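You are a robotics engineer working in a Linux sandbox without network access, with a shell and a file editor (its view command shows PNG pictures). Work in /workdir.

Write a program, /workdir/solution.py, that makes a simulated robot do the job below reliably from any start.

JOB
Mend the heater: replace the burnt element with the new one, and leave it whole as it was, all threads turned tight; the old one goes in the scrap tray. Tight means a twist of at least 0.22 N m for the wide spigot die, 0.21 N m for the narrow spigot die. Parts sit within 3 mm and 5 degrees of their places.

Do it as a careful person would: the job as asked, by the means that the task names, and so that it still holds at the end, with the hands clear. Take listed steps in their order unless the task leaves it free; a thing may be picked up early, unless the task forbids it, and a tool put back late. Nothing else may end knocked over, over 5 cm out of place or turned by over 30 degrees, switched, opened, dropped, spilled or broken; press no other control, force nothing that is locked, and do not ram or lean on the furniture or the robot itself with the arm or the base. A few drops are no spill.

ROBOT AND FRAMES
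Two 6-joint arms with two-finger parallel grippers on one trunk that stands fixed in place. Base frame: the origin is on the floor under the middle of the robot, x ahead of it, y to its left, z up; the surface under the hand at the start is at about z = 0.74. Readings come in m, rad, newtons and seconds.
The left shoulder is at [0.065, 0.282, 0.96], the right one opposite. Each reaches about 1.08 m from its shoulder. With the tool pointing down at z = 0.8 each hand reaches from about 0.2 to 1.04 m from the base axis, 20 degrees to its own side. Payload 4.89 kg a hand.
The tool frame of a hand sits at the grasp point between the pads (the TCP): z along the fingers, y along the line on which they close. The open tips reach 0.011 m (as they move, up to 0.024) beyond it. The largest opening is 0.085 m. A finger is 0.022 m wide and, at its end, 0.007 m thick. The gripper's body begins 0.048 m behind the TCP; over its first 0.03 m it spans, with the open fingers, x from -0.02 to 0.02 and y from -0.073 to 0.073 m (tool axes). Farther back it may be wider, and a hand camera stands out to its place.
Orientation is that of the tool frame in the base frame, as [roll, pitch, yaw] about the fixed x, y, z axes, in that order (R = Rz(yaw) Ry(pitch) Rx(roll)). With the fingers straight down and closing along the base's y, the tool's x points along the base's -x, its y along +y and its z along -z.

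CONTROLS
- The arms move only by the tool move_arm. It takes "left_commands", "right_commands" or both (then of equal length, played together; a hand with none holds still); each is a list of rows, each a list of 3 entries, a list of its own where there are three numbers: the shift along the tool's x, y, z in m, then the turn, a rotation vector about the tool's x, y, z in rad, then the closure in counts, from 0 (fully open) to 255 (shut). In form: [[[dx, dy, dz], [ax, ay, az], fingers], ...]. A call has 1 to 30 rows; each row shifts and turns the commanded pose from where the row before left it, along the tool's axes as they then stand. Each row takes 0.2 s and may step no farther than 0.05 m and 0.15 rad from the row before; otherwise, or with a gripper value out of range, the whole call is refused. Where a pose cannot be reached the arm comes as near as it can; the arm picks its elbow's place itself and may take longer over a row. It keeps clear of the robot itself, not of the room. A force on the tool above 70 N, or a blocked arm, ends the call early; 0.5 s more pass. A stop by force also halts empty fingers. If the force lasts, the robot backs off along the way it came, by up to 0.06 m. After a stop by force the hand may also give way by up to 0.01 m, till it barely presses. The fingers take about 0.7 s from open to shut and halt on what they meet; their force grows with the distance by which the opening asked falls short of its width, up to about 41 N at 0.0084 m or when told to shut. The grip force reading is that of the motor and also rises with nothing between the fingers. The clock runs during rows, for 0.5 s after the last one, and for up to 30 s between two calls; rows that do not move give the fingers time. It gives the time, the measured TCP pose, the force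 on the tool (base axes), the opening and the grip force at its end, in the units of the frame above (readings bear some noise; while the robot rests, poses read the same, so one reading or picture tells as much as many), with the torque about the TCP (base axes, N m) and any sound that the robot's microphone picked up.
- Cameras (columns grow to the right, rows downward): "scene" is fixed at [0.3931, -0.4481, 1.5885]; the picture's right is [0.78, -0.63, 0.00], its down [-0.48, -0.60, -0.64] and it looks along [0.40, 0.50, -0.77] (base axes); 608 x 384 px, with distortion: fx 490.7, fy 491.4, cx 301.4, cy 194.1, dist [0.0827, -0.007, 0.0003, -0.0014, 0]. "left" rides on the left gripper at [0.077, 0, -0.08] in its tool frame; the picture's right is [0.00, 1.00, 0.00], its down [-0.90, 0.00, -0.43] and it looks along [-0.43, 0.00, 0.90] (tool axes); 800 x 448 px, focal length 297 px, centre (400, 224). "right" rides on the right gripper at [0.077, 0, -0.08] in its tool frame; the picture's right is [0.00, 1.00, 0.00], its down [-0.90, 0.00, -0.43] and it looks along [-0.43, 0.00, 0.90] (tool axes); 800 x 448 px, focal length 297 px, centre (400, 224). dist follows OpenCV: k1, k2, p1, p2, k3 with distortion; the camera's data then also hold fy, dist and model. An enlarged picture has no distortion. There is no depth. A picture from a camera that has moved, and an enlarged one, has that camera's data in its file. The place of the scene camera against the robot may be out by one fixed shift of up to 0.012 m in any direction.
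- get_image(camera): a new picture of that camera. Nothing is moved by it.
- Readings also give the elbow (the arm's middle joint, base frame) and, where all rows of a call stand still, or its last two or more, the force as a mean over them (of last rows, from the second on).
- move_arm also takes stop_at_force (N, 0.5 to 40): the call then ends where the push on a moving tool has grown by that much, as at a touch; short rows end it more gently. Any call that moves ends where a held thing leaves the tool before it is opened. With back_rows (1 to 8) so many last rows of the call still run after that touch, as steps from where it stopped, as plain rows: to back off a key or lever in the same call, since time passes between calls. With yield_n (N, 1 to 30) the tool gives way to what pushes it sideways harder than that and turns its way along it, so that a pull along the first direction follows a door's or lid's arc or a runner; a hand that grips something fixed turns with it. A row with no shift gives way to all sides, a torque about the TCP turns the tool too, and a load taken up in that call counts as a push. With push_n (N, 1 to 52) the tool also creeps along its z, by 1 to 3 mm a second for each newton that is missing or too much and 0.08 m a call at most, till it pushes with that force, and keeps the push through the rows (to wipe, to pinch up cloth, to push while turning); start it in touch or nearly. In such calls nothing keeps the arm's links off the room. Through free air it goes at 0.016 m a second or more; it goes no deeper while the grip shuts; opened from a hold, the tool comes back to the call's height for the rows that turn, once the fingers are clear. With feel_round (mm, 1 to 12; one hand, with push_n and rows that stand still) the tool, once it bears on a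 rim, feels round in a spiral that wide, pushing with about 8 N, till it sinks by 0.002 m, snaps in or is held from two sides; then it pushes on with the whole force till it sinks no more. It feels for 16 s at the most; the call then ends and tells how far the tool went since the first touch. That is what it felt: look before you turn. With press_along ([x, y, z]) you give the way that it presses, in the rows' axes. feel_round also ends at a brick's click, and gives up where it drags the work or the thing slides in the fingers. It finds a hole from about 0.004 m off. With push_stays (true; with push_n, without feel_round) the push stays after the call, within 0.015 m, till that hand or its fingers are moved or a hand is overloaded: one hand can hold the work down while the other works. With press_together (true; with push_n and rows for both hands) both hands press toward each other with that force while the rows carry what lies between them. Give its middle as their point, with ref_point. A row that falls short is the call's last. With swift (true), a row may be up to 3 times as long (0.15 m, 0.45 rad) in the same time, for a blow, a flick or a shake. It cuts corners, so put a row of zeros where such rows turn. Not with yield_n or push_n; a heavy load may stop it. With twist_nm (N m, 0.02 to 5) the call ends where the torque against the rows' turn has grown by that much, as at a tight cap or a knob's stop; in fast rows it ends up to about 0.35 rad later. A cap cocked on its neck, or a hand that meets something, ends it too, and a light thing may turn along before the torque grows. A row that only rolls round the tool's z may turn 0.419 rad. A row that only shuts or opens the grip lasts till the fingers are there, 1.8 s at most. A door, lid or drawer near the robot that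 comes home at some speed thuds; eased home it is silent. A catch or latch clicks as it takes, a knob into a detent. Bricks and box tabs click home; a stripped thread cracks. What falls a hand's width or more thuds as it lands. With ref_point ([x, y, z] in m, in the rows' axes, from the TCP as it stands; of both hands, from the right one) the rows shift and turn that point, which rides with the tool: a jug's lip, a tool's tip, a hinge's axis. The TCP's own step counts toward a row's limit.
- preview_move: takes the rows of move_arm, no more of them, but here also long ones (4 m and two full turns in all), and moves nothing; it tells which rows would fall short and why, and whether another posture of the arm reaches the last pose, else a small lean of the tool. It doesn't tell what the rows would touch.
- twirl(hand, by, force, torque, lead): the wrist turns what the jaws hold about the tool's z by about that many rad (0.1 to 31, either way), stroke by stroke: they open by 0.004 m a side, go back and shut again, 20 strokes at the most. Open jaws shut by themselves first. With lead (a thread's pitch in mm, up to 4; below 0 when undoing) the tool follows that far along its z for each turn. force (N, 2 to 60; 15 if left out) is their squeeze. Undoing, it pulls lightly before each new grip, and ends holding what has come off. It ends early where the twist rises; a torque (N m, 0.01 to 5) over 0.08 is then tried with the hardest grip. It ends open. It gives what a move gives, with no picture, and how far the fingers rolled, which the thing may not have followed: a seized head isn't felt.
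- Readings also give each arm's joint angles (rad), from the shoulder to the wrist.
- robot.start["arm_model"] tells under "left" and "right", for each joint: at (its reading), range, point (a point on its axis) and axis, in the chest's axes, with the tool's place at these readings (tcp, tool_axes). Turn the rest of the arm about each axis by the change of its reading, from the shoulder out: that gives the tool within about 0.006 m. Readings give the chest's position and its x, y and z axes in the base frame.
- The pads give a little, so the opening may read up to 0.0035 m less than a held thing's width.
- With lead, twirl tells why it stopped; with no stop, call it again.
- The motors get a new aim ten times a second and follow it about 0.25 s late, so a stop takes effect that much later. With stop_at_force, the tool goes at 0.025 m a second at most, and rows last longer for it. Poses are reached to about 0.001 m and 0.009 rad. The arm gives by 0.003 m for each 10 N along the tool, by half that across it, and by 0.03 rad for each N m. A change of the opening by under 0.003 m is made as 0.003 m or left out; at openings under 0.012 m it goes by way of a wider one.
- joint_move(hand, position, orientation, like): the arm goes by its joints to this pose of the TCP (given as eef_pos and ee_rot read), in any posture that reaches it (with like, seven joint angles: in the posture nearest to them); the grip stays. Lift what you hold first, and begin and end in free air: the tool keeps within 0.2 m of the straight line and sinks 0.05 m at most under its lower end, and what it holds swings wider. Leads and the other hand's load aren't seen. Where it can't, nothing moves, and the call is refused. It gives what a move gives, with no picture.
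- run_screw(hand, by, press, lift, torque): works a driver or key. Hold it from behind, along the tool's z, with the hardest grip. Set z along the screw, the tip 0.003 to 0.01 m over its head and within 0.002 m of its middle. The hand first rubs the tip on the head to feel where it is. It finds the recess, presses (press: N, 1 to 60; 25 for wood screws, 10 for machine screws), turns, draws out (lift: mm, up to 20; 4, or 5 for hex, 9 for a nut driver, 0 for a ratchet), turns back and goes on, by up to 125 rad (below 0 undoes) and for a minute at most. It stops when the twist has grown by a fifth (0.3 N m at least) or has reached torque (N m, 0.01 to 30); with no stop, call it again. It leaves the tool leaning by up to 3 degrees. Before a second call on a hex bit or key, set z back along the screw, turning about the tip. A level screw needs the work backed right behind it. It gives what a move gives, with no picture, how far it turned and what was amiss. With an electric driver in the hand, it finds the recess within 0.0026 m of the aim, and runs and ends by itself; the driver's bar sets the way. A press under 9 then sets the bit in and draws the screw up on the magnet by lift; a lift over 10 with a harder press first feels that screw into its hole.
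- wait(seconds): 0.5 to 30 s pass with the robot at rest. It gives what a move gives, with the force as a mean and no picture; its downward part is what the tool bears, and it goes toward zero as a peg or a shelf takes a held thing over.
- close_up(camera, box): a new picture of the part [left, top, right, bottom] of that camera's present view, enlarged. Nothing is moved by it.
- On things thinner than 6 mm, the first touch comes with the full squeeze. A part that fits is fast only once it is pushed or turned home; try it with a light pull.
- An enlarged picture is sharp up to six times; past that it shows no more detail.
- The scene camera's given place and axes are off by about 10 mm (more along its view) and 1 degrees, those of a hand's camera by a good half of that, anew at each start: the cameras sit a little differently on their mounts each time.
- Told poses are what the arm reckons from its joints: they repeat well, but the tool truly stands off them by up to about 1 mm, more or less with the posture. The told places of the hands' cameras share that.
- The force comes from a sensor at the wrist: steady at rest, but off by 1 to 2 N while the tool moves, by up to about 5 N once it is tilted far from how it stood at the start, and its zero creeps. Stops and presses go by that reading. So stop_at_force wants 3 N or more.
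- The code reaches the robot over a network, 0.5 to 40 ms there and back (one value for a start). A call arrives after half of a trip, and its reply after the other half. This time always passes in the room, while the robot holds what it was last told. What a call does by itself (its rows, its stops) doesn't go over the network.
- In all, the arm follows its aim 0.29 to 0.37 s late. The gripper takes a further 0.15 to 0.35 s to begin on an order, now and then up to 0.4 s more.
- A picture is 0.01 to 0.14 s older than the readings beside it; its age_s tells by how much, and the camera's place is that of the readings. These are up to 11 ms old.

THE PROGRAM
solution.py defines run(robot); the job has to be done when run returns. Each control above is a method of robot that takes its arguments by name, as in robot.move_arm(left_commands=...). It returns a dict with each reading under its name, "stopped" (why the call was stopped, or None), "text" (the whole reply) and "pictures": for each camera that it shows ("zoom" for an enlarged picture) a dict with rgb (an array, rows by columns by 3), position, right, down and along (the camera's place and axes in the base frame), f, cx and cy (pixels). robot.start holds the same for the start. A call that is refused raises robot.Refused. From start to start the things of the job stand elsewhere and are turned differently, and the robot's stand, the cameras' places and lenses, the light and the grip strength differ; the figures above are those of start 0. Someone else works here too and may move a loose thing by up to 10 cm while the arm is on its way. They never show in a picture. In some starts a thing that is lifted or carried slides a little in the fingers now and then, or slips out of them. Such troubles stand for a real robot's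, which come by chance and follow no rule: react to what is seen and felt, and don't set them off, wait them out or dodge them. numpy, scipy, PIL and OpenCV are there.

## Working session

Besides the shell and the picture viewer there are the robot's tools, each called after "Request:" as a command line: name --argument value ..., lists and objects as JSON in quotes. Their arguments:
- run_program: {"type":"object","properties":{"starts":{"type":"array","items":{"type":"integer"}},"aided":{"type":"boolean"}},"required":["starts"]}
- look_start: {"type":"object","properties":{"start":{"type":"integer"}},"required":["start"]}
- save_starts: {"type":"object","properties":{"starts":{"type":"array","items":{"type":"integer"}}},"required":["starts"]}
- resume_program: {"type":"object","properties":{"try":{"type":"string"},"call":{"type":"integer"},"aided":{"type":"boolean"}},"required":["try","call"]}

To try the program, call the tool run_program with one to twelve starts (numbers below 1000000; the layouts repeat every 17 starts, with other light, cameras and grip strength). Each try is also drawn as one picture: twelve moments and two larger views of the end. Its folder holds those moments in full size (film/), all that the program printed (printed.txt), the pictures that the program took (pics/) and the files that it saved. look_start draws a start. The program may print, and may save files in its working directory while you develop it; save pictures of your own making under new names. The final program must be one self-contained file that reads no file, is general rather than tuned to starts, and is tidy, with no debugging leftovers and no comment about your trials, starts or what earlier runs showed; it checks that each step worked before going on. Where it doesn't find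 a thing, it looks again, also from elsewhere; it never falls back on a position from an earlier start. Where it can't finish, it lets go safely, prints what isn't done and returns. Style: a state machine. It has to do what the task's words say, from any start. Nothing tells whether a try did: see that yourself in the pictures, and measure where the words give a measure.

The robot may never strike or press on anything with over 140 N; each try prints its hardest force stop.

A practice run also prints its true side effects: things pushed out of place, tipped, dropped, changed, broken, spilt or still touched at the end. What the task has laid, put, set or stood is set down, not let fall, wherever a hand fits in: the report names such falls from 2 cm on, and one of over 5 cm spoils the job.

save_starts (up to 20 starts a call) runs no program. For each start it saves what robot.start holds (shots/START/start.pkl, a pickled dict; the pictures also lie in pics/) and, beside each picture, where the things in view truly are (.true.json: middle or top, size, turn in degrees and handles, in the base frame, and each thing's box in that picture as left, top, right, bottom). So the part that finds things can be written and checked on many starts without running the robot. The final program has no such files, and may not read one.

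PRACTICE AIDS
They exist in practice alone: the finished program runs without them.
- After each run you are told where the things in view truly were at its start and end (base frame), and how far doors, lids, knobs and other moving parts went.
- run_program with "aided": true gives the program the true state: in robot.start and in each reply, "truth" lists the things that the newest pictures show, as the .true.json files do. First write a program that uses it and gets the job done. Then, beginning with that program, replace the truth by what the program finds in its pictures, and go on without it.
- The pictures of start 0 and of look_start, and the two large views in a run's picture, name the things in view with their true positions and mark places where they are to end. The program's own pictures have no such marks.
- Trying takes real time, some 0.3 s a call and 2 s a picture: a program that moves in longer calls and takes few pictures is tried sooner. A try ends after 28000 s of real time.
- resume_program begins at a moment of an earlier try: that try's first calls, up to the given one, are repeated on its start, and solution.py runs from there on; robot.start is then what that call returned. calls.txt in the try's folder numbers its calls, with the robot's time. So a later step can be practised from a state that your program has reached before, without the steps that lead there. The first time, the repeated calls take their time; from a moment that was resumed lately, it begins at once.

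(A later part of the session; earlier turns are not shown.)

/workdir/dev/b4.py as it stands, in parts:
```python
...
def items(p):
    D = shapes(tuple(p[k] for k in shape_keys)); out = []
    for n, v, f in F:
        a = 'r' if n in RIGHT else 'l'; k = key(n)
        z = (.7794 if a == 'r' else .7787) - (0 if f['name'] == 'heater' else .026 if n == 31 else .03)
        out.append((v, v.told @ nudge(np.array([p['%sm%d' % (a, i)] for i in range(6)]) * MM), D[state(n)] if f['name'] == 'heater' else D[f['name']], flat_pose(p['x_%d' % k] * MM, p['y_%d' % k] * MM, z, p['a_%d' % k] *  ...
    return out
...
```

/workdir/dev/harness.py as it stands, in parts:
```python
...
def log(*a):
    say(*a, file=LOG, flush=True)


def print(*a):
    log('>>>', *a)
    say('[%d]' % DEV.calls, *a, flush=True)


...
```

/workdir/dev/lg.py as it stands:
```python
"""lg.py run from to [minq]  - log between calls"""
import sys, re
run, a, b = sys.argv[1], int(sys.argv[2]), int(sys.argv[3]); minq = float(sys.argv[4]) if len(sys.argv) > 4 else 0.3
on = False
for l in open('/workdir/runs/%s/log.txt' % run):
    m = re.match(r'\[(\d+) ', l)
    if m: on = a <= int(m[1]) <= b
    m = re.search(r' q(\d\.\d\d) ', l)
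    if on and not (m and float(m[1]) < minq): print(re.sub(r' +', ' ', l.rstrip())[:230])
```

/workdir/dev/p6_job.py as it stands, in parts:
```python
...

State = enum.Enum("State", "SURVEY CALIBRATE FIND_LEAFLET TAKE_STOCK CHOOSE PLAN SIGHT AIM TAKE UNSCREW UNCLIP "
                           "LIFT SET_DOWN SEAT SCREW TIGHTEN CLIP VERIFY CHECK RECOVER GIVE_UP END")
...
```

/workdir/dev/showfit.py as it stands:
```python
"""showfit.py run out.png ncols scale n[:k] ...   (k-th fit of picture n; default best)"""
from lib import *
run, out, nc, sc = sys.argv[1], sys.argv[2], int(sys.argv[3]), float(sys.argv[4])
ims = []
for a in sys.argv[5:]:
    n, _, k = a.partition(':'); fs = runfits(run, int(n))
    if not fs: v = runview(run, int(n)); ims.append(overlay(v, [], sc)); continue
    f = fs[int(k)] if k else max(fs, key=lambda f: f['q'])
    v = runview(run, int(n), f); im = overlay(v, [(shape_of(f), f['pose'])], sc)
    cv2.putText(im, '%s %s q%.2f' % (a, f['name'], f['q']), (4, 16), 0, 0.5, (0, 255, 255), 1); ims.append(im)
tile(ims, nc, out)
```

```bash
cd /workdir; python3 dev/lg.py 016_start12 380 410 0.35 | grep -v "^\[.*\(TAKE_STOCK\|CHOOSE\|PLAN\)"; echo; python3 dev/lg.py 016_start4 280 360 0.35 | grep -v "^\[.*\(TAKE_STOCK\|CHOOSE\|PLAN\)"
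```

```text
[381 t558 r762] LIFT heat shield HEATER right
 free? 0.0
 truth perforated heat shield [0.781, -0.037, 0.797] -89.0 0 [0.786, 0.809]
 fit p72 heat shield IN_GRIP q0.83 s0.90 (780.6 -37.0 786.4 | 0.0 -0.0 91.3) d=[ 0.3 -0.1 0.2 0.1 -0.3 -1.1] col=[126 146 145]
[384 t561 r768] SEAT heat shield HEATER right
 truth perforated heat shield [0.885, -0.027, 0.831] -89.0 0 [0.82, 0.843]
 fit p73 heat shield IN_GRIP q0.80 s0.90 (885.4 -27.3 820.3 | 0.3 0.0 90.8) d=[-0. 0.1 0.2 -0. -0.4 -0.2] col=[127 150 151]
 seat -0.256 [0.1 0.6 0.3]
[392 t576 r788] CLIP heat shield HEATER right
>>> CLIP: the right hand has no clear way
[394 t578 r791] RECOVER heat shield HEATER right
[396 t581 r794] AIM heat shield MAT right
 truth perforated heat shield [0.885, -0.028, 0.8] -89.0 0 [0.788, 0.811]
 fit p74 heater IN_FIXTURE q0.79 s1.00 (883.9 39.5 780.8 | 0.0 -0.0 91.1) d=[-0.7 0.3 0. 0. -0. -1.4] col=[185 193 183]
[399 t584 r797] TAKE heat shield MAT right
[408 t595 r808] UNCLIP heat shield MAT right
 pull [ 0.8848 -0.0295 0.8199] [ 3.9 0.9 -2.2] 0.0559
 pull [ 0.885 -0.0294 0.8215] [ 3.8 1.3 -2.6] 0.0559
 pull [ 0.8853 -0.0299 0.8237] [ 4.1 0.7 -3.1] 0.0559
 pull [ 0.8849 -0.0297 0.8255] [ 5.3 0. -3.4] 0.0559
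 pull [ 0.8853 -0.0301 0.8277] [ 4.8 1. -2.4] 0.0559

[282 t421 r602] SIGHT new element HEATER right
 fit p49 heater IN_FIXTURE q0.91 s0.63 (734.3 40.1 780.0 | -0.0 -0.0 90.5) d=[-0.2 -0.2 -0. -0. -0. 0.6] col=[185 191 184]
[285 t425 r605] AIM new element HEATER right
 fit p50,51 new element LEVEL q0.58 s0.94 (943.7 -215.3 749.9 | -0.0 0.0 -144.2) d=[-1. -0.1 -0.1 -0.1 0.1 -3.4] col=[255 255 244]
 fit p50,51 new element ASKEW q0.50 s0.94 (943.5 -215.3 750.2 | -0.5 0.2 -144.1) d=[-0.9 -0.2 0.2 -8.9 4.2 -1.9] col=[255 255 244]
[290 t432 r611] TAKE new element HEATER right
 truth element [0.882, -0.26, 0.76] 36.0 0 [0.748, 0.772]
 fit p52 new element LEVEL q0.63 s0.56 (943.1 -215.9 749.9 | -0.0 0.0 -144.0) d=[0.8 0.1 0. 0. 0.1 3.1] col=[100 94 76]
 fit p52 new element ASKEW q0.65 s0.59 (945.7 -214.6 747.6 | -0.8 2.8 -143.4) d=[ -2.1 0.6 -2.4 -14.9 49.2 13.5] col=[107 100 81]
>>> TAKE: the new element does not sit right in the fingers
[300 t443 r623] RECOVER new element HEATER right
[303 t448 r630] SIGHT new element HEATER right
 fit p53 heater IN_FIXTURE q0.91 s0.63 (734.2 39.9 780.0 | 0.0 -0.0 90.5) d=[-0.2 0.1 -0. 0. -0. 0. ] col=[201 208 201]
[306 t454 r635] AIM new element HEATER right
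 fit p54,55 new element LEVEL q0.65 s0.94 (943.1 -215.4 749.9 | -0.0 0.0 -144.2) d=[ 0.5 -0.3 -0.1 -0.1 0.1 -0.3] col=[255 255 239]
 fit p54,55 new element ASKEW q0.65 s0.94 (942.9 -215.3 750.2 | -0.7 0.3 -144.1) d=[ 0.6 -0.5 0.2 -11.7 4.6 1.9] col=[255 255 239]
[311 t461 r642] TAKE new element HEATER right
 fit p56 new element LEVEL q0.64 s0.57 (942.6 -215.5 749.9 | -0.0 0.0 -143.4) d=[ 0.5 -0.2 -0. 0. 0.1 12.8] col=[99 93 76]
 fit p56 new element ASKEW q0.66 s0.60 (944.9 -214.2 747.9 | -0.8 2.8 -142.9) d=[ -2.1 0.1 -2. -14.3 49.3 23.2] col=[107 101 82]
>>> TAKE: the new element does not sit right in the fingers
[321 t472 r653] RECOVER new element HEATER right
[324 t477 r661] SIGHT new element HEATER right
 fit p57 heater IN_FIXTURE q0.88 s0.57 (734.2 40.2 780.0 | -0.0 -0.0 90.6) d=[ 0.3 -0. -0. -0. -0. 0.9] col=[158 162 151]
[327 t483 r665] AIM new element HEATER right
 fit p58,59 new element LEVEL q0.67 s0.94 (942.6 -215.3 749.3 | -0.0 0.0 -143.7) d=[ 0.4 -0.4 -0.7 -0.1 0.4 9. ] col=[255 255 235]
 fit p58,59 new element ASKEW q0.67 s0.94 (942.6 -215.2 749.4 | -0.5 0.6 -143.6) d=[ 0.3 -0.5 -0.5 -8. 9.5 10.6] col=[255 255 235]
[332 t490 r672] TAKE new element HEATER right
>>> TAKE: the fingers have not got the new element
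[341 t502 r680] RECOVER new element HEATER right
[343 t505 r684] SIGHT new element HEATER right
 truth element [0.836, -0.215, 0.76] 37.0 0 [0.748, 0.772]
 fit p60 heater IN_FIXTURE q0.87 s0.57 (734.1 39.9 780.0 | -0.0 -0.0 90.6) d=[-0.2 0.1 -0. -0. -0. -0. ] col=[150 153 144]
[346 t512 r689] AIM new element HEATER right
 fit p63 new element LEVEL q0.59 s1.00 (896.4 -169.6 749.9 | 0.0 0.0 -141.0) d=[ 0.9 1.3 -0.1 0. 0.1 19.1] col=[255 255 255]
 fit p63 new element ASKEW q0.65 s1.00 (897.4 -169.5 749.1 | 2.0 1.4 -142.3) d=[ 0. 1.9 -0.9 35.3 25.2 -3.1] col=[255 255 255]
 fit p64,65 new element LEVEL q0.62 s0.98 (896.2 -169.3 749.5 | -0.0 0.0 -142.8) d=[ 0.9 -0.9 -0.5 0. 0.4 -9.4] col=[255 250 229]
 fit p64,65 new element ASKEW q0.63 s0.98 (896.2 -169.3 749.8 | 0.0 0.7 -142.8) d=[ 0.8 -0.9 0.8 -34.4 -12.7 -8.6] col=[255 250 229]
[358 t526 r703] SIGHT new element HEATER right
 fit p66 heater IN_FIXTURE q0.90 s0.70 (734.1 39.7 780.0 | -0.0 -0.0 90.5) d=[-0.3 0. 0. -0. -0. -1.4] col=[217 223 216]
[360 t531 r706] AIM new element HEATER right
 fit p67,68 new element LEVEL q0.53 s0.94 (895.3 -169.2 750.7 | -0.0 -0.0 -142.8) d=[ 0.6 -0.7 0.7 -0. -0.4 0.3] col=[255 255 251]
 fit p67,68 new element ASKEW q0.54 s0.94 (896.3 -169.5 750.9 | 0.4 2.4 -142.4) d=[ 0. 0.2 1.4 7.5 42. 8.4] col=[255 255 251]
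```

```bash
cd /workdir; python3 dev/lg.py 016_start10 95 135 0.35 | grep -v "^\[.*\(CHOOSE\|PLAN\)"; echo; python3 dev/lg.py 016_start4 520 560 0.35 | grep -v "^\[.*\(CHOOSE\|PLAN\)"; python3 dev/lg.py 016_start0 475 500 0.35 | grep -v "^\[.*\(CHOOSE\|PLAN\)"; python3 dev/lg.py 016_start5 278 305 0.35 | grep -v "^\[.*\(CHOOSE\|PLAN\)"
```

```text
[98 t172 r214] LIFT narrow die MAT left
 free? 0.4
 truth perforated heat shield [0.785, -0.028, 0.799] -90.0 0 [0.787, 0.81]
 truth narrow spigot die [0.784, 0.106, 0.835] -21.0 0 [0.82, 0.85]
 truth burnt element [0.784, 0.048, 0.796] -90.0 0 [0.784, 0.808]
 fit p21 narrow die IN_GRIP q0.66 s0.66 (783.9 106.1 820.5 | 0.1 0.2 155.4) d=[ 0.1 0.3 -0. -0.2 -0.4 0. ] col=[53 51 51]
 fit p21 narrow die SLID q0.65 s0.66 (783.7 106.2 820.3 | -0.1 0.0 155.4) d=[ 0.3 0.2 -0.2 -3.5 -3.2 -0. ] col=[51 51 50]
[101 t174 r218] SET_DOWN narrow die MAT left
 !! call 102 stopped in row 6 (left hand): the held thing left the tool; the commanded pose is now the measured one
>>> SET_DOWN: the narrow die has slipped out of the fingers
[102 t177 r222] RECOVER narrow die MAT left
[104 t179 r227] TAKE_STOCK narrow die MAT left
 truth narrow spigot die [0.772, 0.118, 0.824] -43.0 24 [0.804, 0.845]
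 fit p23 narrow die ASKEW q0.44 s0.50 (773.5 147.5 751.0 | -0.9 4.3 180.0) d=[ 2.2 -1.7 0.9 -15. 74.3 -0. ] col=[66 67 65]
 fit p22,23,26 narrow die ASKEW q0.63 s0.99 (775.3 112.8 810.7 | -21.2 10.5 67.0) d=[ 2.2 -1. 4.6 -68. -138.2 0. ] col=[60 60 59]
 fit p22,23,26 narrow die ASKEW q0.63 s0.99 (775.4 112.8 810.7 | 13.4 19.8 167.7) d=[ -0.8 -1.5 4.5 -82.5 31.9 0. ] col=[60 60 59]
 fit p22,23,26 narrow die ASKEW q0.64 s0.99 (776.2 113.7 810.5 | -20.3 12.5 78.7) d=[ -5.5 1.1 -4.4 -31.3 230. 0. ] col=[60 59 59]
 fit p22,23,26 narrow die ASKEW q0.67 s0.99 (775.9 113.1 810.7 | -16.8 -17.6 -0.1) d=[ 0.7 -1. 3.7 20.3 6.9 0. ] col=[59 59 58]
 fit p22,23,26 narrow die ASKEW q0.49 s0.99 (770.8 123.3 835.1 | 157.0 14.6 53.0) d=[ 4.1 -1. 6.6 -94.6 65.3 -3.8] col=[60 59 59]
 fit p22,23,26 narrow die ASKEW q0.66 s0.99 (775.6 113.0 810.7 | 1.8 23.6 138.5) d=[ 0.3 1. -4.4 31.6 98.1 -0.2] col=[60 59 59]
 fit p22,23,26 narrow die ASKEW q0.39 s0.91 (770.4 118.7 832.8 | -178.2 0.4 0.0) d=[ 2.6 1. 7.3 30.7 -7.4 -0.1] col=[59 59 59]
 fit p22,23,26 narrow die ASKEW q0.57 s1.00 (770.6 123.4 834.8 | -158.2 17.4 167.1) d=[-0.6 1.1 -2.6 66.2 10.5 -2.4] col=[57 59 58]
 fit p22,23,26 narrow die ASKEW q0.42 s0.97 (768.3 119.2 833.4 | 162.0 15.9 90.7) d=[-1.4 -0.4 -0.5 -3.4 38.8 0. ] col=[58 60 59]
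 fit p22,23,26 narrow die ASKEW q0.63 s0.99 (775.2 112.9 810.6 | -13.1 19.4 96.8) d=[ -0.4 -5.1 5.8 -227.7 24.8 0. ] col=[59 60 59]
 fit p22,23,26 narrow die ASKEW q0.41 s0.96 (769.7 118.3 831.1 | 161.0 5.2 150.6) d=[ 1.1 2.1 2.1 -16.8 -96.5 -0.4] col=[71 72 72]
 fit p22,23,26 narrow die ASKEW q0.64 s0.99 (776.3 113.8 810.4 | -15.3 -18.1 0.0) d=[ -1.8 -6. -4.3 -267.5 -2.3 -0.1] col=[59 59 58]
 fit p22,23,26 narrow die ASKEW q0.39 s0.96 (769.9 118.5 830.9 | 176.2 -18.2 55.4) d=[ -0.5 -1.3 1.6 -66.5 3.7 0.3] col=[85 88 89]
 fit p22,23,26 narrow die ASKEW q0.51 s0.99 (769.3 122.4 834.7 | 158.3 -16.5 -0.6) d=[ -1.1 -0.9 -3. -66.9 -27.1 0. ] col=[58 58 58]
 fit p22,23,26 narrow die ASKEW q0.55 s0.99 (770.3 123.7 834.7 | -173.9 28.6 128.1) d=[ 2.4 3.8 7. 110.4 129.2 0. ] col=[59 59 59]
 fit p22,23,26 narrow die ASKEW q0.43 s0.99 (767.9 122.4 833.8 | 150.6 -0.3 38.8) d=[ 0.8 0.4 -2.3 115.5 6.6 0.4] col=[58 58 58]
 fit p22,23,26 narrow die ASKEW q0.40 s0.94 (770.9 118.4 831.5 | -169.9 -2.3 13.2) d=[ -0.2 0.9 0.8 -138.8 41.5 0.5] col=[53 54 52]
 fit p22,23,26 narrow die ASKEW q0.63 s1.00 (775.2 112.9 810.7 | 18.4 14.5 -175.2) d=[ -5.5 -3.2 -3.5 -3.2 266.4 0.1] col=[60 60 59]
 fit p22,23,26 narrow die ASKEW q0.55 s1.00 (770.2 123.7 834.8 | 151.7 -10.1 7.7) d=[ 2. -3.3 6.7 111.7 -163.5 -0.1] col=[59 59 58]
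 fit p22,23,26 narrow die ASKEW q0.45 s0.99 (768.2 117.9 834.4 | -178.5 -23.8 13.8) d=[ -2. 2.9 7.9 25.1 101.1 -0.1] col=[53 55 53]
 fit p22,23,26 narrow die ASKEW q0.45 s1.00 (769.4 121.7 835.8 | -165.1 19.7 166.3) d=[ 0. 1.3 7.1 259.2 -29.4 1. ] col=[59 59 58]
 fit p22,23,26 narrow die ASKEW q0.63 s0.99 (775.5 112.7 810.8 | -23.4 -5.8 29.1) d=[ 0.2 4. 4.5 222.8 -117.6 0.2] col=[60 60 59]
 fit p22,23,26 narrow die ASKEW q0.63 s0.99 (775.4 112.7 810.8 | -6.3 23.2 116.5) d=[ 3.3 -2. 4. -116.2 -223.2 0.3] col=[60 60 59]
 fit p22,23,26 narrow die ASKEW q0.53 s0.99 (770.7 123.6 834.8 | -152.8 8.7 -175.0) d=[ -3. 4.5 5.3 -159.2 -175.9 5.5] col=[59 59 59]
 fit p22,23,26 narrow die ASKEW q0.45 s0.99 (775.1 112.1 809.4 | 24.0 10.2 -174.2) d=[ -5.4 -6.2 4.5 -217.6 205.2 -0.8] col=[61 61 60]
 fit p22,23,26 narrow die ASKEW q0.40 s1.00 (770.5 124.1 835.0 | -161.7 26.3 148.5) d=[ -3.6 -3.9 -2.9 -255.2 189.6 -0.4] col=[60 59 59]
 fit p22,23,26 narrow die ASKEW q0.63 s0.99 (776.4 113.5 810.7 | -23.9 5.7 61.0) d=[ -1.9 7.8 -5.2 213.1 115.9 -0. ] col=[59 60 59]
 fit p22,23,26 narrow die ASKEW q0.41 s1.00 (770.5 124.0 835.0 | 156.2 21.3 61.0) d=[ -4.6 2.6 -2.8 130.3 295.9 -0.3] col=[58 58 58]
 fit p22,23,26 narrow die ASKEW q0.37 s0.98 (776.2 122.7 809.2 | 5.8 -17.3 0.1) d=[ 0.5 -5. 4. -212.4 11.6 -0.5] col=[59 60 58]
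 fit p22,23,26 narrow die ASKEW q0.36 s1.00 (773.0 121.0 834.4 | -158.2 -14.8 -178.9) d=[ 0. 1.6 -2.6 72. -58.8 1. ] col=[58 58 58]
 fit p22,23,26 narrow die ASKEW q0.45 s0.98 (767.9 118.1 832.5 | -173.6 -30.1 1.5) d=[ 1.5 -1.3 -0. -187.2 -105.5 0.1] col=[54 55 56]
 fit p22,23,26 narrow die ASKEW q0.41 s0.99 (774.7 117.4 807.1 | -12.9 -5.9 36.7) d=[ 2.6 -4.8 7. -224.7 -103.3 -0. ] col=[60 59 59]
 fit p22,23,26 narrow die ASKEW q0.35 s0.96 (770.6 118.4 832.9 | 178.4 -12.5 152.3) d=[ 4.8 0.1 -9.4 -28.3 -95.8 -0.7] col=[60 60 59]
 fit p22,23,26 narrow die ASKEW q0.62 s0.99 (776.3 112.9 811.0 | 11.2 22.8 163.2) d=[ 8.2 -2.8 -4.9 -84.8 -238.9 -0.1] col=[61 60 58]
 fit p22,23,26 narrow die ASKEW q0.65 s0.99 (775.9 112.8 810.9 | -11.1 22.3 106.9) d=[ 8. 3.7 -4.9 85.4 -247.6 -0.1] col=[59 59 58]
 fit p22,23,26 narrow die ASKEW q0.61 s0.99 (776.5 113.8 810.4 | -14.5 -19.6 -2.3) d=[ -6.4 -6. 5.8 -269.8 289.8 1. ] col=[60 59 59]
 fit p22,23,26 narrow die ASKEW q0.37 s1.00 (768.3 111.4 812.1 | 20.8 -3.9 -175.8) d=[ -3.3 1.6 6.4 62.5 256.8 -13.7] col=[59 59 58]
 fit p22,23,26 narrow die ASKEW q0.62 s0.99 (776.5 113.2 810.9 | -14.8 -20.5 -5.2) d=[ -8.9 1.9 -4.8 13.3 282.2 0.1] col=[60 59 59]
 fit p27,28 narrow die ASKEW q0.73 s0.96 (776.1 112.8 810.1 | -17.3 -17.0 2.8) d=[ 0. -0. -0.7 7.4 -3.1 50.3] col=[52 53 52]
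[119 t230 r298] AIM narrow die MAT left
 fit p29,30 narrow die ASKEW q0.66 s0.99 (775.8 113.3 810.6 | 0.1 24.2 136.0) d=[ 0.3 -0.2 0.7 1.3 2.8 0. ] col=[48 48 47]
[124 t241 r307] TAKE narrow die MAT left
 fit p31 narrow die LEVEL q0.72 s0.65 (776.0 113.5 810.2 | -0.0 24.2 135.8) d=[ 0.1 -0.3 -0.4 -0.1 -0.1 -0. ] col=[31 31 30]
 fit p31 narrow die ASKEW q0.73 s0.65 (776.0 113.6 809.8 | -0.2 24.2 135.8) d=[ 0.3 -0.3 -0.7 -3.1 0.5 -0. ] col=[31 31 30]
[134 t252 r316] LIFT narrow die MAT left
 free? 0.9
 truth narrow spigot die [0.772, 0.118, 0.841] -43.0 24 [0.821, 0.861]
 fit p32 narrow die IN_GRIP q0.72 s0.65 (775.9 113.5 827.2 | -0.0 24.1 135.8) d=[ 0. 0.2 -0.1 -0.1 -0.3 -0. ] col=[32 31 30]
 fit p32 narrow die SLID q0.72 s0.65 (775.9 113.5 826.9 | -0.1 24.1 135.8) d=[ 0.2 0.2 -0.3 -1.6 -1.1 0. ] col=[32 32 31]

[526 t751 r971] LIFT heat shield HEATER right
 free? 1.3
 truth perforated heat shield [0.63, -0.037, 0.797] -89.0 0 [0.786, 0.808]
 fit p104 heat shield IN_GRIP q0.74 s0.89 (629.1 -37.0 785.6 | -0.0 0.1 90.7) d=[-0.3 0.2 0.3 -0.2 0.1 -0.5] col=[110 122 104]
 fit p104 heat shield SLID q0.75 s0.89 (629.1 -36.8 785.9 | -0.1 -0.2 90.9) d=[-0. 0.2 0.5 -1.2 -5.8 1.9] col=[110 122 105]
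[529 t754 r977] SEAT heat shield HEATER right
 !! call 530 stopped in row 6 (right hand): the held thing left the tool; the commanded pose is now the measured one
>>> SEAT: the heat shield has slipped out of the fingers
[530 t756 r979] RECOVER heat shield HEATER right
[532 t759 r981] TAKE_STOCK heat shield HEATER right
 truth perforated heat shield [0.628, -0.01, 0.761] -114.0 0 [0.75, 0.772]
 fit p105 heat shield LEVEL q0.93 s1.00 (627.8 -10.3 750.1 | 0.0 -0.0 66.6) d=[ -1.6 0.3 0.1 0. -0. -15.4] col=[252 254 254]
 fit p106,107 heat shield LEVEL q0.86 s1.00 (628.0 -10.5 750.5 | 0.0 0.0 66.4) d=[-0.1 -0.3 0.5 0.6 0.3 -3.2] col=[172 192 180]
[539 t767 r987] SIGHT heat shield HEATER right
 fit p108 heater IN_FIXTURE q0.64 s0.72 (734.1 39.9 780.0 | -0.0 -0.0 90.6) d=[-0. -0.2 -0. -0. -0. -0.2] col=[255 255 255]
[541 t770 r989] AIM heat shield HEATER right
 fit p109,110 heat shield LEVEL q0.84 s0.99 (628.1 -9.8 750.5 | -0.0 -0.0 66.4) d=[ 0.6 0.2 0.5 -0.1 -0.4 -0.7] col=[ 96 109 100]
[546 t775 r993] TAKE heat shield HEATER right
 truth perforated heat shield [0.628, -0.01, 0.762] -114.0 0 [0.75, 0.773]
 fit p111 heat shield LEVEL q0.81 s0.89 (627.4 -9.8 750.4 | -0.0 -0.0 66.0) d=[-0.3 0.7 -0.1 -0.4 0.1 -7.2] col=[88 99 91]
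[556 t786 r1002] LIFT heat shield HEATER right
 free? 0.5
 truth perforated heat shield [0.628, -0.01, 0.796] -114.0 1 [0.785, 0.808]
 fit p112 heat shield IN_GRIP q0.74 s0.89 (627.5 -9.9 785.2 | -0.1 0.1 65.9) d=[ 0. -0.2 -0. -1.5 0.5 -0.8] col=[ 99 110 100]
 fit p112 heat shield SLID q0.72 s0.89 (627.6 -10.1 785.1 | -0.6 0.3 66.2) d=[-0.1 -0.3 -0.1 -9.8 2.7 3.2] col=[ 99 110 100]
[559 t789 r1006] SEAT heat shield HEATER right
 truth perforated heat shield [0.735, -0.028, 0.831] -89.0 0 [0.82, 0.843]
 fit p113 heat shield IN_GRIP q0.71 s0.89 (734.4 -27.7 820.0 | 0.0 -0.5 90.6) d=[-0.1 0. 0.1 -0.5 0.1 1.2] col=[127 136 119]
 fit p113 heat shield SLID q0.72 s0.89 (734.4 -27.6 820.1 | -0.2 -0.5 90.8) d=[-0. -0. 0.1 -4.7 0.1 3.4] col=[127 136 120]
 seat 15.697 [0.4 0.2 0.5]
 !! call 566 the right tool went since the first touch: [-0.0018, 0.0013, -0.0108] | stopped in row 3 (right hand): it sank and bears again, or is held from two sides; the commanded pose is now the measured one
 felt 4.597 [ 0.733 -0.0261 0.8223] [0.7 0.3 0.9] the right tool went since the first touch: [-0.0018, 0.0013, -0.0108] | stopped in row 3 (right hand): it sank and bears again, or is held from two sides; the commanded pose is now
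>>> SEAT: the heat shield does not go onto its seat
[477 t730 r1020] AIM narrow die HEATER left
 fit p82,83 narrow die LEVEL q0.67 s0.96 (724.9 174.9 750.0 | -0.0 0.0 0.0) d=[ 0.1 0.1 -0.1 -0.1 0. 0. ] col=[37 38 32]
 fit p82,83 narrow die ASKEW q0.67 s0.96 (724.9 174.9 750.0 | -0.2 -0.0 0.0) d=[ 0.1 0. -0.3 -2.7 -0.7 0. ] col=[37 38 32]
[482 t735 r1025] TAKE narrow die HEATER left
>>> TAKE: the fingers have not got the narrow die
[488 t744 r1032] RECOVER narrow die HEATER left
[490 t748 r1035] TAKE_STOCK narrow die HEATER left
[490 t748 r1035] SIGHT narrow die HEATER left
 truth narrow spigot die [0.779, 0.196, 0.765] -155.0 0 [0.75, 0.78]
 fit p84 heater IN_FIXTURE q0.74 s0.97 (783.4 40.7 780.1 | 0.0 0.0 88.7) d=[ 0.1 0.2 0. 0. 0. -0.1] col=[148 117 51]
[493 t752 r1039] AIM narrow die HEATER left
[498 t756 r1043] TAKE_STOCK narrow die HEATER left
 fit p87 narrow die LEVEL q0.76 s1.00 (778.8 195.3 750.1 | -0.0 -0.0 18.0) d=[-1.9 1. -0. -0. -0.1 -0. ] col=[66 67 62]
 fit p87 narrow die ASKEW q0.76 s1.00 (779.0 195.4 749.8 | 0.1 -0.4 18.0) d=[-1.6 1. -0.3 1.3 -6.4 0. ] col=[66 67 62]
 fit p88,89 narrow die LEVEL q0.61 s1.00 (778.9 195.8 750.2 | 0.0 0.0 18.0) d=[0.3 0.5 0.1 0. 0.1 0. ] col=[38 38 33]
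 fit p88,89 narrow die ASKEW q0.61 s1.00 (778.8 195.8 750.2 | 0.1 0.2 18.0) d=[ 0.2 0.5 0.1 1. 3.1 -0. ] col=[38 38 33]
[279 t428 r608] AIM new element HEATER right
 fit p50,51 new element LEVEL q0.56 s0.96 (805.5 -187.9 750.5 | -0.0 0.0 -117.9) d=[-0.6 -0.4 -0.3 -0. 0.1 -2.8] col=[238 244 241]
 fit p50,51 new element ASKEW q0.56 s0.96 (805.0 -188.8 751.9 | 0.2 0.7 -117.9) d=[ 0.3 -0.4 1.5 3.4 11.4 -2.9] col=[238 244 241]
[284 t436 r614] TAKE new element HEATER right
>>> TAKE: the fingers have not got the new element
[293 t447 r623] RECOVER new element HEATER right
[295 t451 r627] TAKE_STOCK new element HEATER right
[295 t451 r627] SIGHT new element HEATER right
 truth element [0.814, -0.211, 0.76] 60.0 0 [0.748, 0.772]
 fit p52 heater IN_FIXTURE q0.87 s0.63 (733.7 40.2 780.8 | -0.0 -0.0 90.5) d=[ 0.4 -0.1 0. -0. -0. 0.8] col=[150 154 154]
[298 t458 r632] AIM new element HEATER right
[303 t466 r638] TAKE_STOCK new element HEATER right
 fit p55 new element LEVEL q0.50 s0.92 (851.5 -145.0 750.7 | 0.0 0.0 -118.7) d=[ 0.1 3.1 -0.1 0. 0.1 -17.4] col=[235 240 245]
 fit p55 new element ASKEW q0.51 s0.92 (851.7 -144.7 751.2 | 0.0 1.5 -118.4) d=[ -0.2 3.1 0.4 0.9 26.5 -10.7] col=[235 241 245]
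 fit p55 new element LEVEL q0.45 s0.53 (677.6 -313.2 750.8 | 0.0 0.0 89.7) d=[ 0.5 0. -0. 0. 0. -17.1] col=[119 109 106]
 fit p55 new element ASKEW q0.48 s0.82 (677.3 -309.0 755.6 | 1.5 -9.1 89.5) d=[ 4.8 0.3 4.8 24.7 -159.1 -18.3] col=[113 112 108]
 fit p56,57 new element LEVEL q0.64 s1.00 (851.3 -145.1 750.7 | 0.0 0.0 -119.8) d=[ 0.2 -0.1 -0.1 0.1 0.3 -17.7] col=[231 235 230]
 fit p56,57 new element ASKEW q0.65 s1.00 (851.3 -145.1 751.0 | 0.1 0.6 -119.6) d=[ 0.2 -0.2 0.3 1.3 9.8 -14.6] col=[231 235 230]
```

```bash
cd /workdir/dev; grep -n "fit p55 " ../runs/016_start5/log.txt | cut -c1-130; python3 showfit.py 016_start5 /tmp/a.png 2 1 55:1 55:3 50 57; 
```

```text
196:      fit p55 new element   LEVEL      q0.50 s0.92 (851.5 -145.0 750.7 | 0.0 0.0 -118.7) d=[  0.1   3.1  -0.1   0.    0.1 -17.
197:      fit p55 new element   ASKEW      q0.51 s0.92 (851.7 -144.7 751.2 | 0.0 1.5 -118.4) d=[ -0.2   3.1   0.4   0.9  26.5 -10.
198:      fit p55 new element   LEVEL      q0.19 s0.91 (856.1 -131.4 750.9 | 0.0 -0.0 -119.6) d=[-2.3 -2.4  0.1  0.  -0.  14.2] co
199:      fit p55 new element   ASKEW      q0.34 s0.91 (856.0 -131.3 751.0 | -1.4 -2.7 -120.6) d=[ -2.3  -2.5   0.2 -24.1 -47.2  -
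200:      fit p55 new element   LEVEL      q0.32 s0.98 (843.7 -159.0 750.8 | -0.0 0.0 -118.7) d=[  2.8   2.4  -0.   -0.    0.  -16
201:      fit p55 new element   ASKEW      q0.33 s0.98 (845.2 -157.7 749.4 | 0.4 2.6 -118.0) d=[ 1.   3.1 -1.4  6.9 45.  -5.4] col
202:      fit p55 new element   LEVEL      q0.12 s1.00 (772.4 -286.9 750.8 | -0.0 -0.0 60.1) d=[ -1.3  -1.    0.   -0.   -0.1 -13.
203:      fit p55 new element   ASKEW      q0.13 s1.00 (772.5 -287.1 750.3 | 0.1 -1.0 60.4) d=[ -1.4  -1.1  -0.5   1.9 -16.7  -8.3
204:      fit p55 new element   LEVEL      q0.03 s0.56 (678.6 -86.6 750.8 | 0.0 0.0 -90.2) d=[-0.9  2.9 -0.   0.   0.   9.1] col=[
205:      fit p55 new element   ASKEW      q0.00 s0.50 (676.4 -88.3 750.4 | -0.3 0.1 -91.1) d=[ 0.8  0.7 -0.4 -5.7  2.2 -7.7] col=
206:      fit p55 new element   LEVEL      q0.45 s0.53 (677.6 -313.2 750.8 | 0.0 0.0 89.7) d=[  0.5   0.   -0.    0.    0.  -17.1]
207:      fit p55 new element   ASKEW      q0.48 s0.82 (677.3 -309.0 755.6 | 1.5 -9.1 89.5) d=[   4.8    0.3    4.8   24.7 -159.1 
```

View /tmp/a.png

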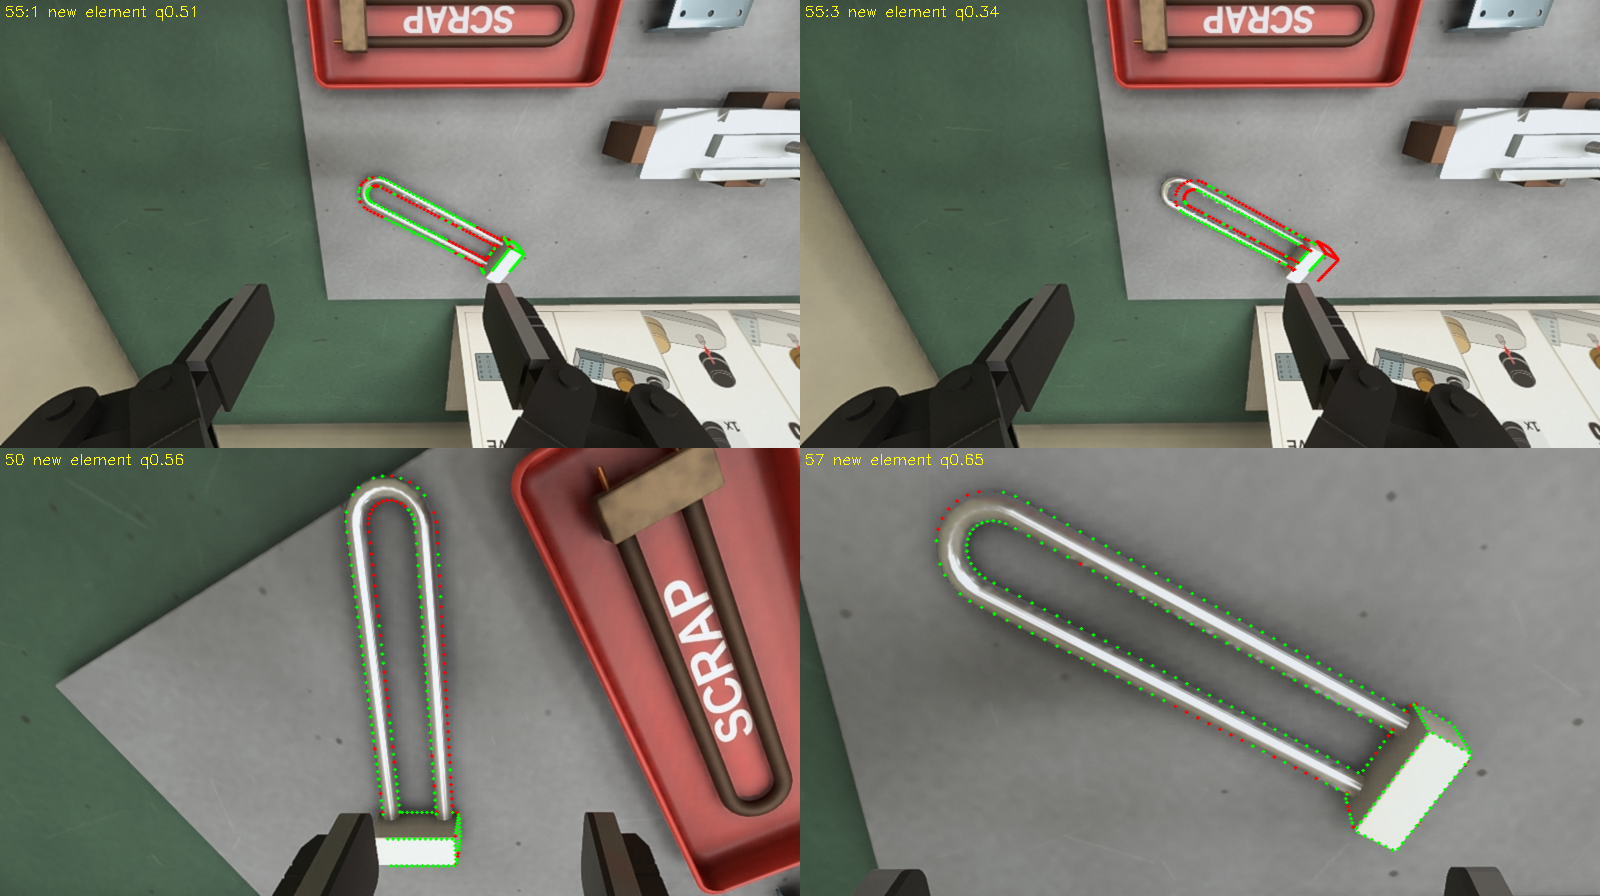

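```bash
cd /workdir/dev; cat > qs.py <<'E'
"""qs.py runprefix - lowest best-quality per (state, thing)"""
import sys, re, glob, collections
acc = collections.defaultdict(list)
for f in sorted(sum([glob.glob('/workdir/runs/%s_start*/log.txt' % p) for p in sys.argv[1:]], [])):
    best = {}; st = None
    for l in open(f):
        m = re.match(r'\[(\d+) \S+ \S+ (\w+)', l)
        if m: st = m[2]
        m = re.match(r' +fit p(\S+) (.{13}) (\w+) +q(\S+) s(\S+)', l)
        if m and st not in ('SURVEY', 'CALIBRATE'):
            k = (st, m[2].strip(), m[1])
            if st == 'TAKE_STOCK' and ',' not in m[1]: continue
            if k not in best or float(m[4]) > best[k][0]: best[k] = (float(m[4]), float(m[5]))
    for (st, name, p), (q, s) in best.items(): acc[name, st].append((q, s, f.split('/')[3], p))
for k in sorted(acc):
    v = sorted(acc[k]); print('%-14s %-12s n%3d med %.2f minshare %.2f low:' % (*k, len(v), v[len(v) // 2][0], min(x[1] for x in v)), *['%.2f(%s p%s)' % (q, r.replace('_start', ':'), p) for q, s, r, p in v[:3]])
E
python3 qs.py 016
```

```text
burnt element  CHECK        n  9 med 0.80 minshare 1.00 low: 0.71(016:3 p111,112) 0.79(016:15 p97,98) 0.79(016:2 p91,92)
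burnt element  LIFT         n 10 med 0.90 minshare 0.53 low: 0.85(016:0 p43) 0.87(016:15 p43) 0.88(016:5 p43)
burnt element  SET_DOWN     n 10 med 0.78 minshare 0.54 low: 0.73(016:2 p44) 0.74(016:0 p44) 0.76(016:15 p44)
burnt element  VERIFY       n 10 med 0.89 minshare 0.90 low: 0.75(016:3 p45,46) 0.87(016:15 p45,46) 0.89(016:5 p45,46)
flat plate     AIM          n 10 med 0.83 minshare 0.96 low: 0.77(016:3 p58,59) 0.81(016:13 p61,62) 0.82(016:14 p64,65)
flat plate     LIFT         n 20 med 0.78 minshare 0.88 low: 0.74(016:3 p36) 0.75(016:14 p67) 0.75(016:13 p64)
flat plate     SEAT         n 10 med 0.79 minshare 0.88 low: 0.75(016:0 p62) 0.77(016:10 p73) 0.77(016:3 p62)
flat plate     SET_DOWN     n 10 med 0.76 minshare 0.89 low: 0.74(016:10 p48) 0.74(016:2 p37) 0.75(016:14 p43)
flat plate     TAKE         n 10 med 0.79 minshare 0.89 low: 0.71(016:2 p60) 0.78(016:0 p60) 0.78(016:13 p63)
flat plate     VERIFY       n 20 med 0.80 minshare 0.96 low: 0.68(016:5 p72,73) 0.70(016:12 p66,67) 0.70(016:2 p63,64)
heat shield    AIM          n 20 med 0.89 minshare 0.95 low: 0.01(016:3 p69,70) 0.84(016:3 p86,87) 0.84(016:14 p90,91)
heat shield    LIFT         n 30 med 0.83 minshare 0.89 low: 0.63(016:14 p93) 0.73(016:2 p31) 0.74(016:4 p112)
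heat shield    SEAT         n 17 med 0.79 minshare 0.89 low: 0.68(016:3 p90) 0.69(016:14 p94) 0.72(016:4 p113)
heat shield    SET_DOWN     n 17 med 0.84 minshare 0.89 low: 0.72(016:4 p114) 0.80(016:0 p32) 0.80(016:2 p32)
heat shield    TAKE         n 18 med 0.84 minshare 0.89 low: 0.80(016:10 p79) 0.80(016:14 p92) 0.81(016:2 p68)
heat shield    TAKE_STOCK   n  2 med 0.86 minshare 1.00 low: 0.84(016:3 p72,73) 0.86(016:4 p106,107)
heat shield    VERIFY       n 26 med 0.90 minshare 0.69 low: 0.67(016:5 p80,81) 0.75(016:14 p95,96) 0.77(016:3 p91,92)
heater         AIM          n 53 med 0.79 minshare 0.65 low: 0.64(016:10 p20) 0.64(016:3 p20) 0.66(016:10 p36)
heater         CHECK        n  9 med 0.74 minshare 0.97 low: 0.66(016:2 p93) 0.71(016:3 p113) 0.73(016:10 p104)
heater         SIGHT        n 67 med 0.74 minshare 0.57 low: 0.61(016:14 p89) 0.61(016:15 p65) 0.62(016:3 p101)
leaflet        FIND_LEAFLET n 10 med 0.93 minshare 0.77 low: 0.78(016:4 p13) 0.81(016:13 p13) 0.90(016:3 p13)
narrow die     AIM          n 12 med 0.67 minshare 0.95 low: 0.00(016:0 p85,86) 0.63(016:0 p91,92) 0.65(016:3 p102,103)
narrow die     LIFT         n 20 med 0.68 minshare 0.65 low: 0.55(016:12 p23) 0.61(016:13 p24) 0.62(016:0 p21)
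narrow die     SEAT         n  9 med 0.70 minshare 0.65 low: 0.62(016:13 p89) 0.63(016:10 p97) 0.67(016:3 p106)
narrow die     SET_DOWN     n 10 med 0.73 minshare 0.65 low: 0.66(016:12 p24) 0.67(016:13 p25) 0.69(016:3 p22)
narrow die     TAKE         n 10 med 0.75 minshare 0.65 low: 0.72(016:10 p95) 0.73(016:10 p31) 0.73(016:12 p98)
narrow die     TAKE_STOCK   n  4 med 0.67 minshare 0.65 low: 0.09(016:10 p24,25) 0.61(016:0 p88,89) 0.67(016:10 p22,23,26)
narrow die     VERIFY       n 19 med 0.68 minshare 0.78 low: 0.56(016:13 p90,91) 0.58(016:3 p107,108) 0.61(016:4 p23,24)
new element    AIM          n 16 med 0.58 minshare 0.91 low: 0.00(016:4 p61,62) 0.03(016:5 p53,54) 0.53(016:15 p50,51)
new element    LIFT         n 10 med 0.70 minshare 0.54 low: 0.54(016:5 p62) 0.64(016:14 p59) 0.65(016:3 p53)
new element    SEAT         n 10 med 0.73 minshare 0.54 low: 0.64(016:5 p63) 0.66(016:0 p54) 0.68(016:2 p54)
new element    TAKE         n 12 med 0.65 minshare 0.54 low: 0.58(016:0 p52) 0.61(016:15 p52) 0.61(016:3 p52)
new element    TAKE_STOCK   n 13 med 0.65 minshare 0.98 low: 0.43(016:13 p18,19) 0.56(016:2 p18,19) 0.59(016:14 p24,25)
new element    VERIFY       n 10 med 0.72 minshare 0.88 low: 0.61(016:12 p58,59) 0.67(016:10 p66,67) 0.70(016:4 p72,73)
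scrap tray     CHECK        n  9 med 0.68 minshare 1.00 low: 0.54(016:10 p100,101) 0.59(016:14 p113,114) 0.66(016:15 p95,96)
scrap tray     SIGHT        n 10 med 0.62 minshare 1.00 low: 0.52(016:15 p40,41) 0.58(016:0 p40,41) 0.59(016:10 p51,52)
scrap tray     TAKE_STOCK   n 10 med 0.58 minshare 1.00 low: 0.55(016:12 p17,18) 0.55(016:15 p15,16) 0.57(016:10 p15,16)
scrap tray     VERIFY       n 10 med 0.97 minshare 0.91 low: 0.82(016:14 p53,54) 0.93(016:10 p58,59) 0.94(016:3 p47,48)
wide die       AIM          n 10 med 0.74 minshare 0.96 low: 0.01(016:15 p74,75) 0.63(016:10 p85,86) 0.67(016:3 p94,95)
wide die       LIFT         n 19 med 0.73 minshare 0.72 low: 0.64(016:10 p37) 0.64(016:13 p29) 0.68(016:3 p26)
wide die       SEAT         n  9 med 0.69 minshare 0.71 low: 0.64(016:12 p92) 0.66(016:13 p81) 0.68(016:10 p89)
wide die       SET_DOWN     n 10 med 0.75 minshare 0.74 low: 0.70(016:12 p29) 0.70(016:10 p38) 0.72(016:13 p30)
wide die       TAKE         n  9 med 0.76 minshare 0.72 low: 0.70(016:10 p87) 0.73(016:12 p90) 0.74(016:13 p79)
wide die       TAKE_STOCK   n  1 med 0.74 minshare 1.00 low: 0.74(016:15 p77,78)
wide die       VERIFY       n 19 med 0.72 minshare 0.77 low: 0.62(016:10 p90,91) 0.64(016:10 p39,40) 0.65(016:3 p99,100)
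```

```bash
cd /workdir/dev; python3 showfit.py 016_start13 /tmp/a1.png 2 1 18 19; python3 showfit.py 016_start15 /tmp/a2.png 2 1 50 51 40 41;  python3 -c "
import cv2,numpy as np
cv2.imwrite('/tmp/a.png',np.vstack([cv2.imread('/tmp/a1.png'),cv2.imread('/tmp/a2.png')]))"; grep -E "fit p(18,19|20,21|22,23) " ../runs/016_start13/log.txt | cut -c1-150;  grep -E "fit p(40,41|50,51) " ../runs/016_start15/log.txt | cut -c1-150
```

```text
      fit p18,19 new element   LEVEL      q0.43 s1.00 (765.4 -334.2 750.3 | -0.0 0.0 84.4) d=[ 0.  -2.1 -0.  -0.   0.3 -8. ] col=[193 184 153]
      fit p18,19 new element   ASKEW      q0.43 s1.00 (765.3 -334.3 750.4 | -0.4 0.4 84.3) d=[ -0.1  -2.1   0.2  -7.2   7.1 -10.6] col=[193 184 153]
      fit p40,41 scrap tray    LEVEL      q0.51 s1.00 (550.9 -252.9 749.6 | 0.0 -0.0 90.1) d=[-0.  -0.1 -0.7  0.1 -0.2  0.6] col=[164  90  84]
      fit p40,41 scrap tray    ASKEW      q0.52 s1.00 (550.8 -253.1 749.3 | 0.1 -0.5 90.0) d=[-0.3 -0.  -0.4  2.  -8.6 -0.6] col=[165  91  83]
      fit p50,51 new element   LEVEL      q0.53 s0.92 (716.7 -189.1 750.3 | -0.0 0.0 -102.6) d=[ 0.2 -0.4 -0.1 -0.   0.  -6.1] col=[220 219 206]
      fit p50,51 new element   ASKEW      q0.53 s0.92 (717.0 -188.0 748.9 | 0.0 0.1 -102.5) d=[-0.9 -0.3 -0.9  0.1  1.8 -4.4] col=[220 219 207]
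```

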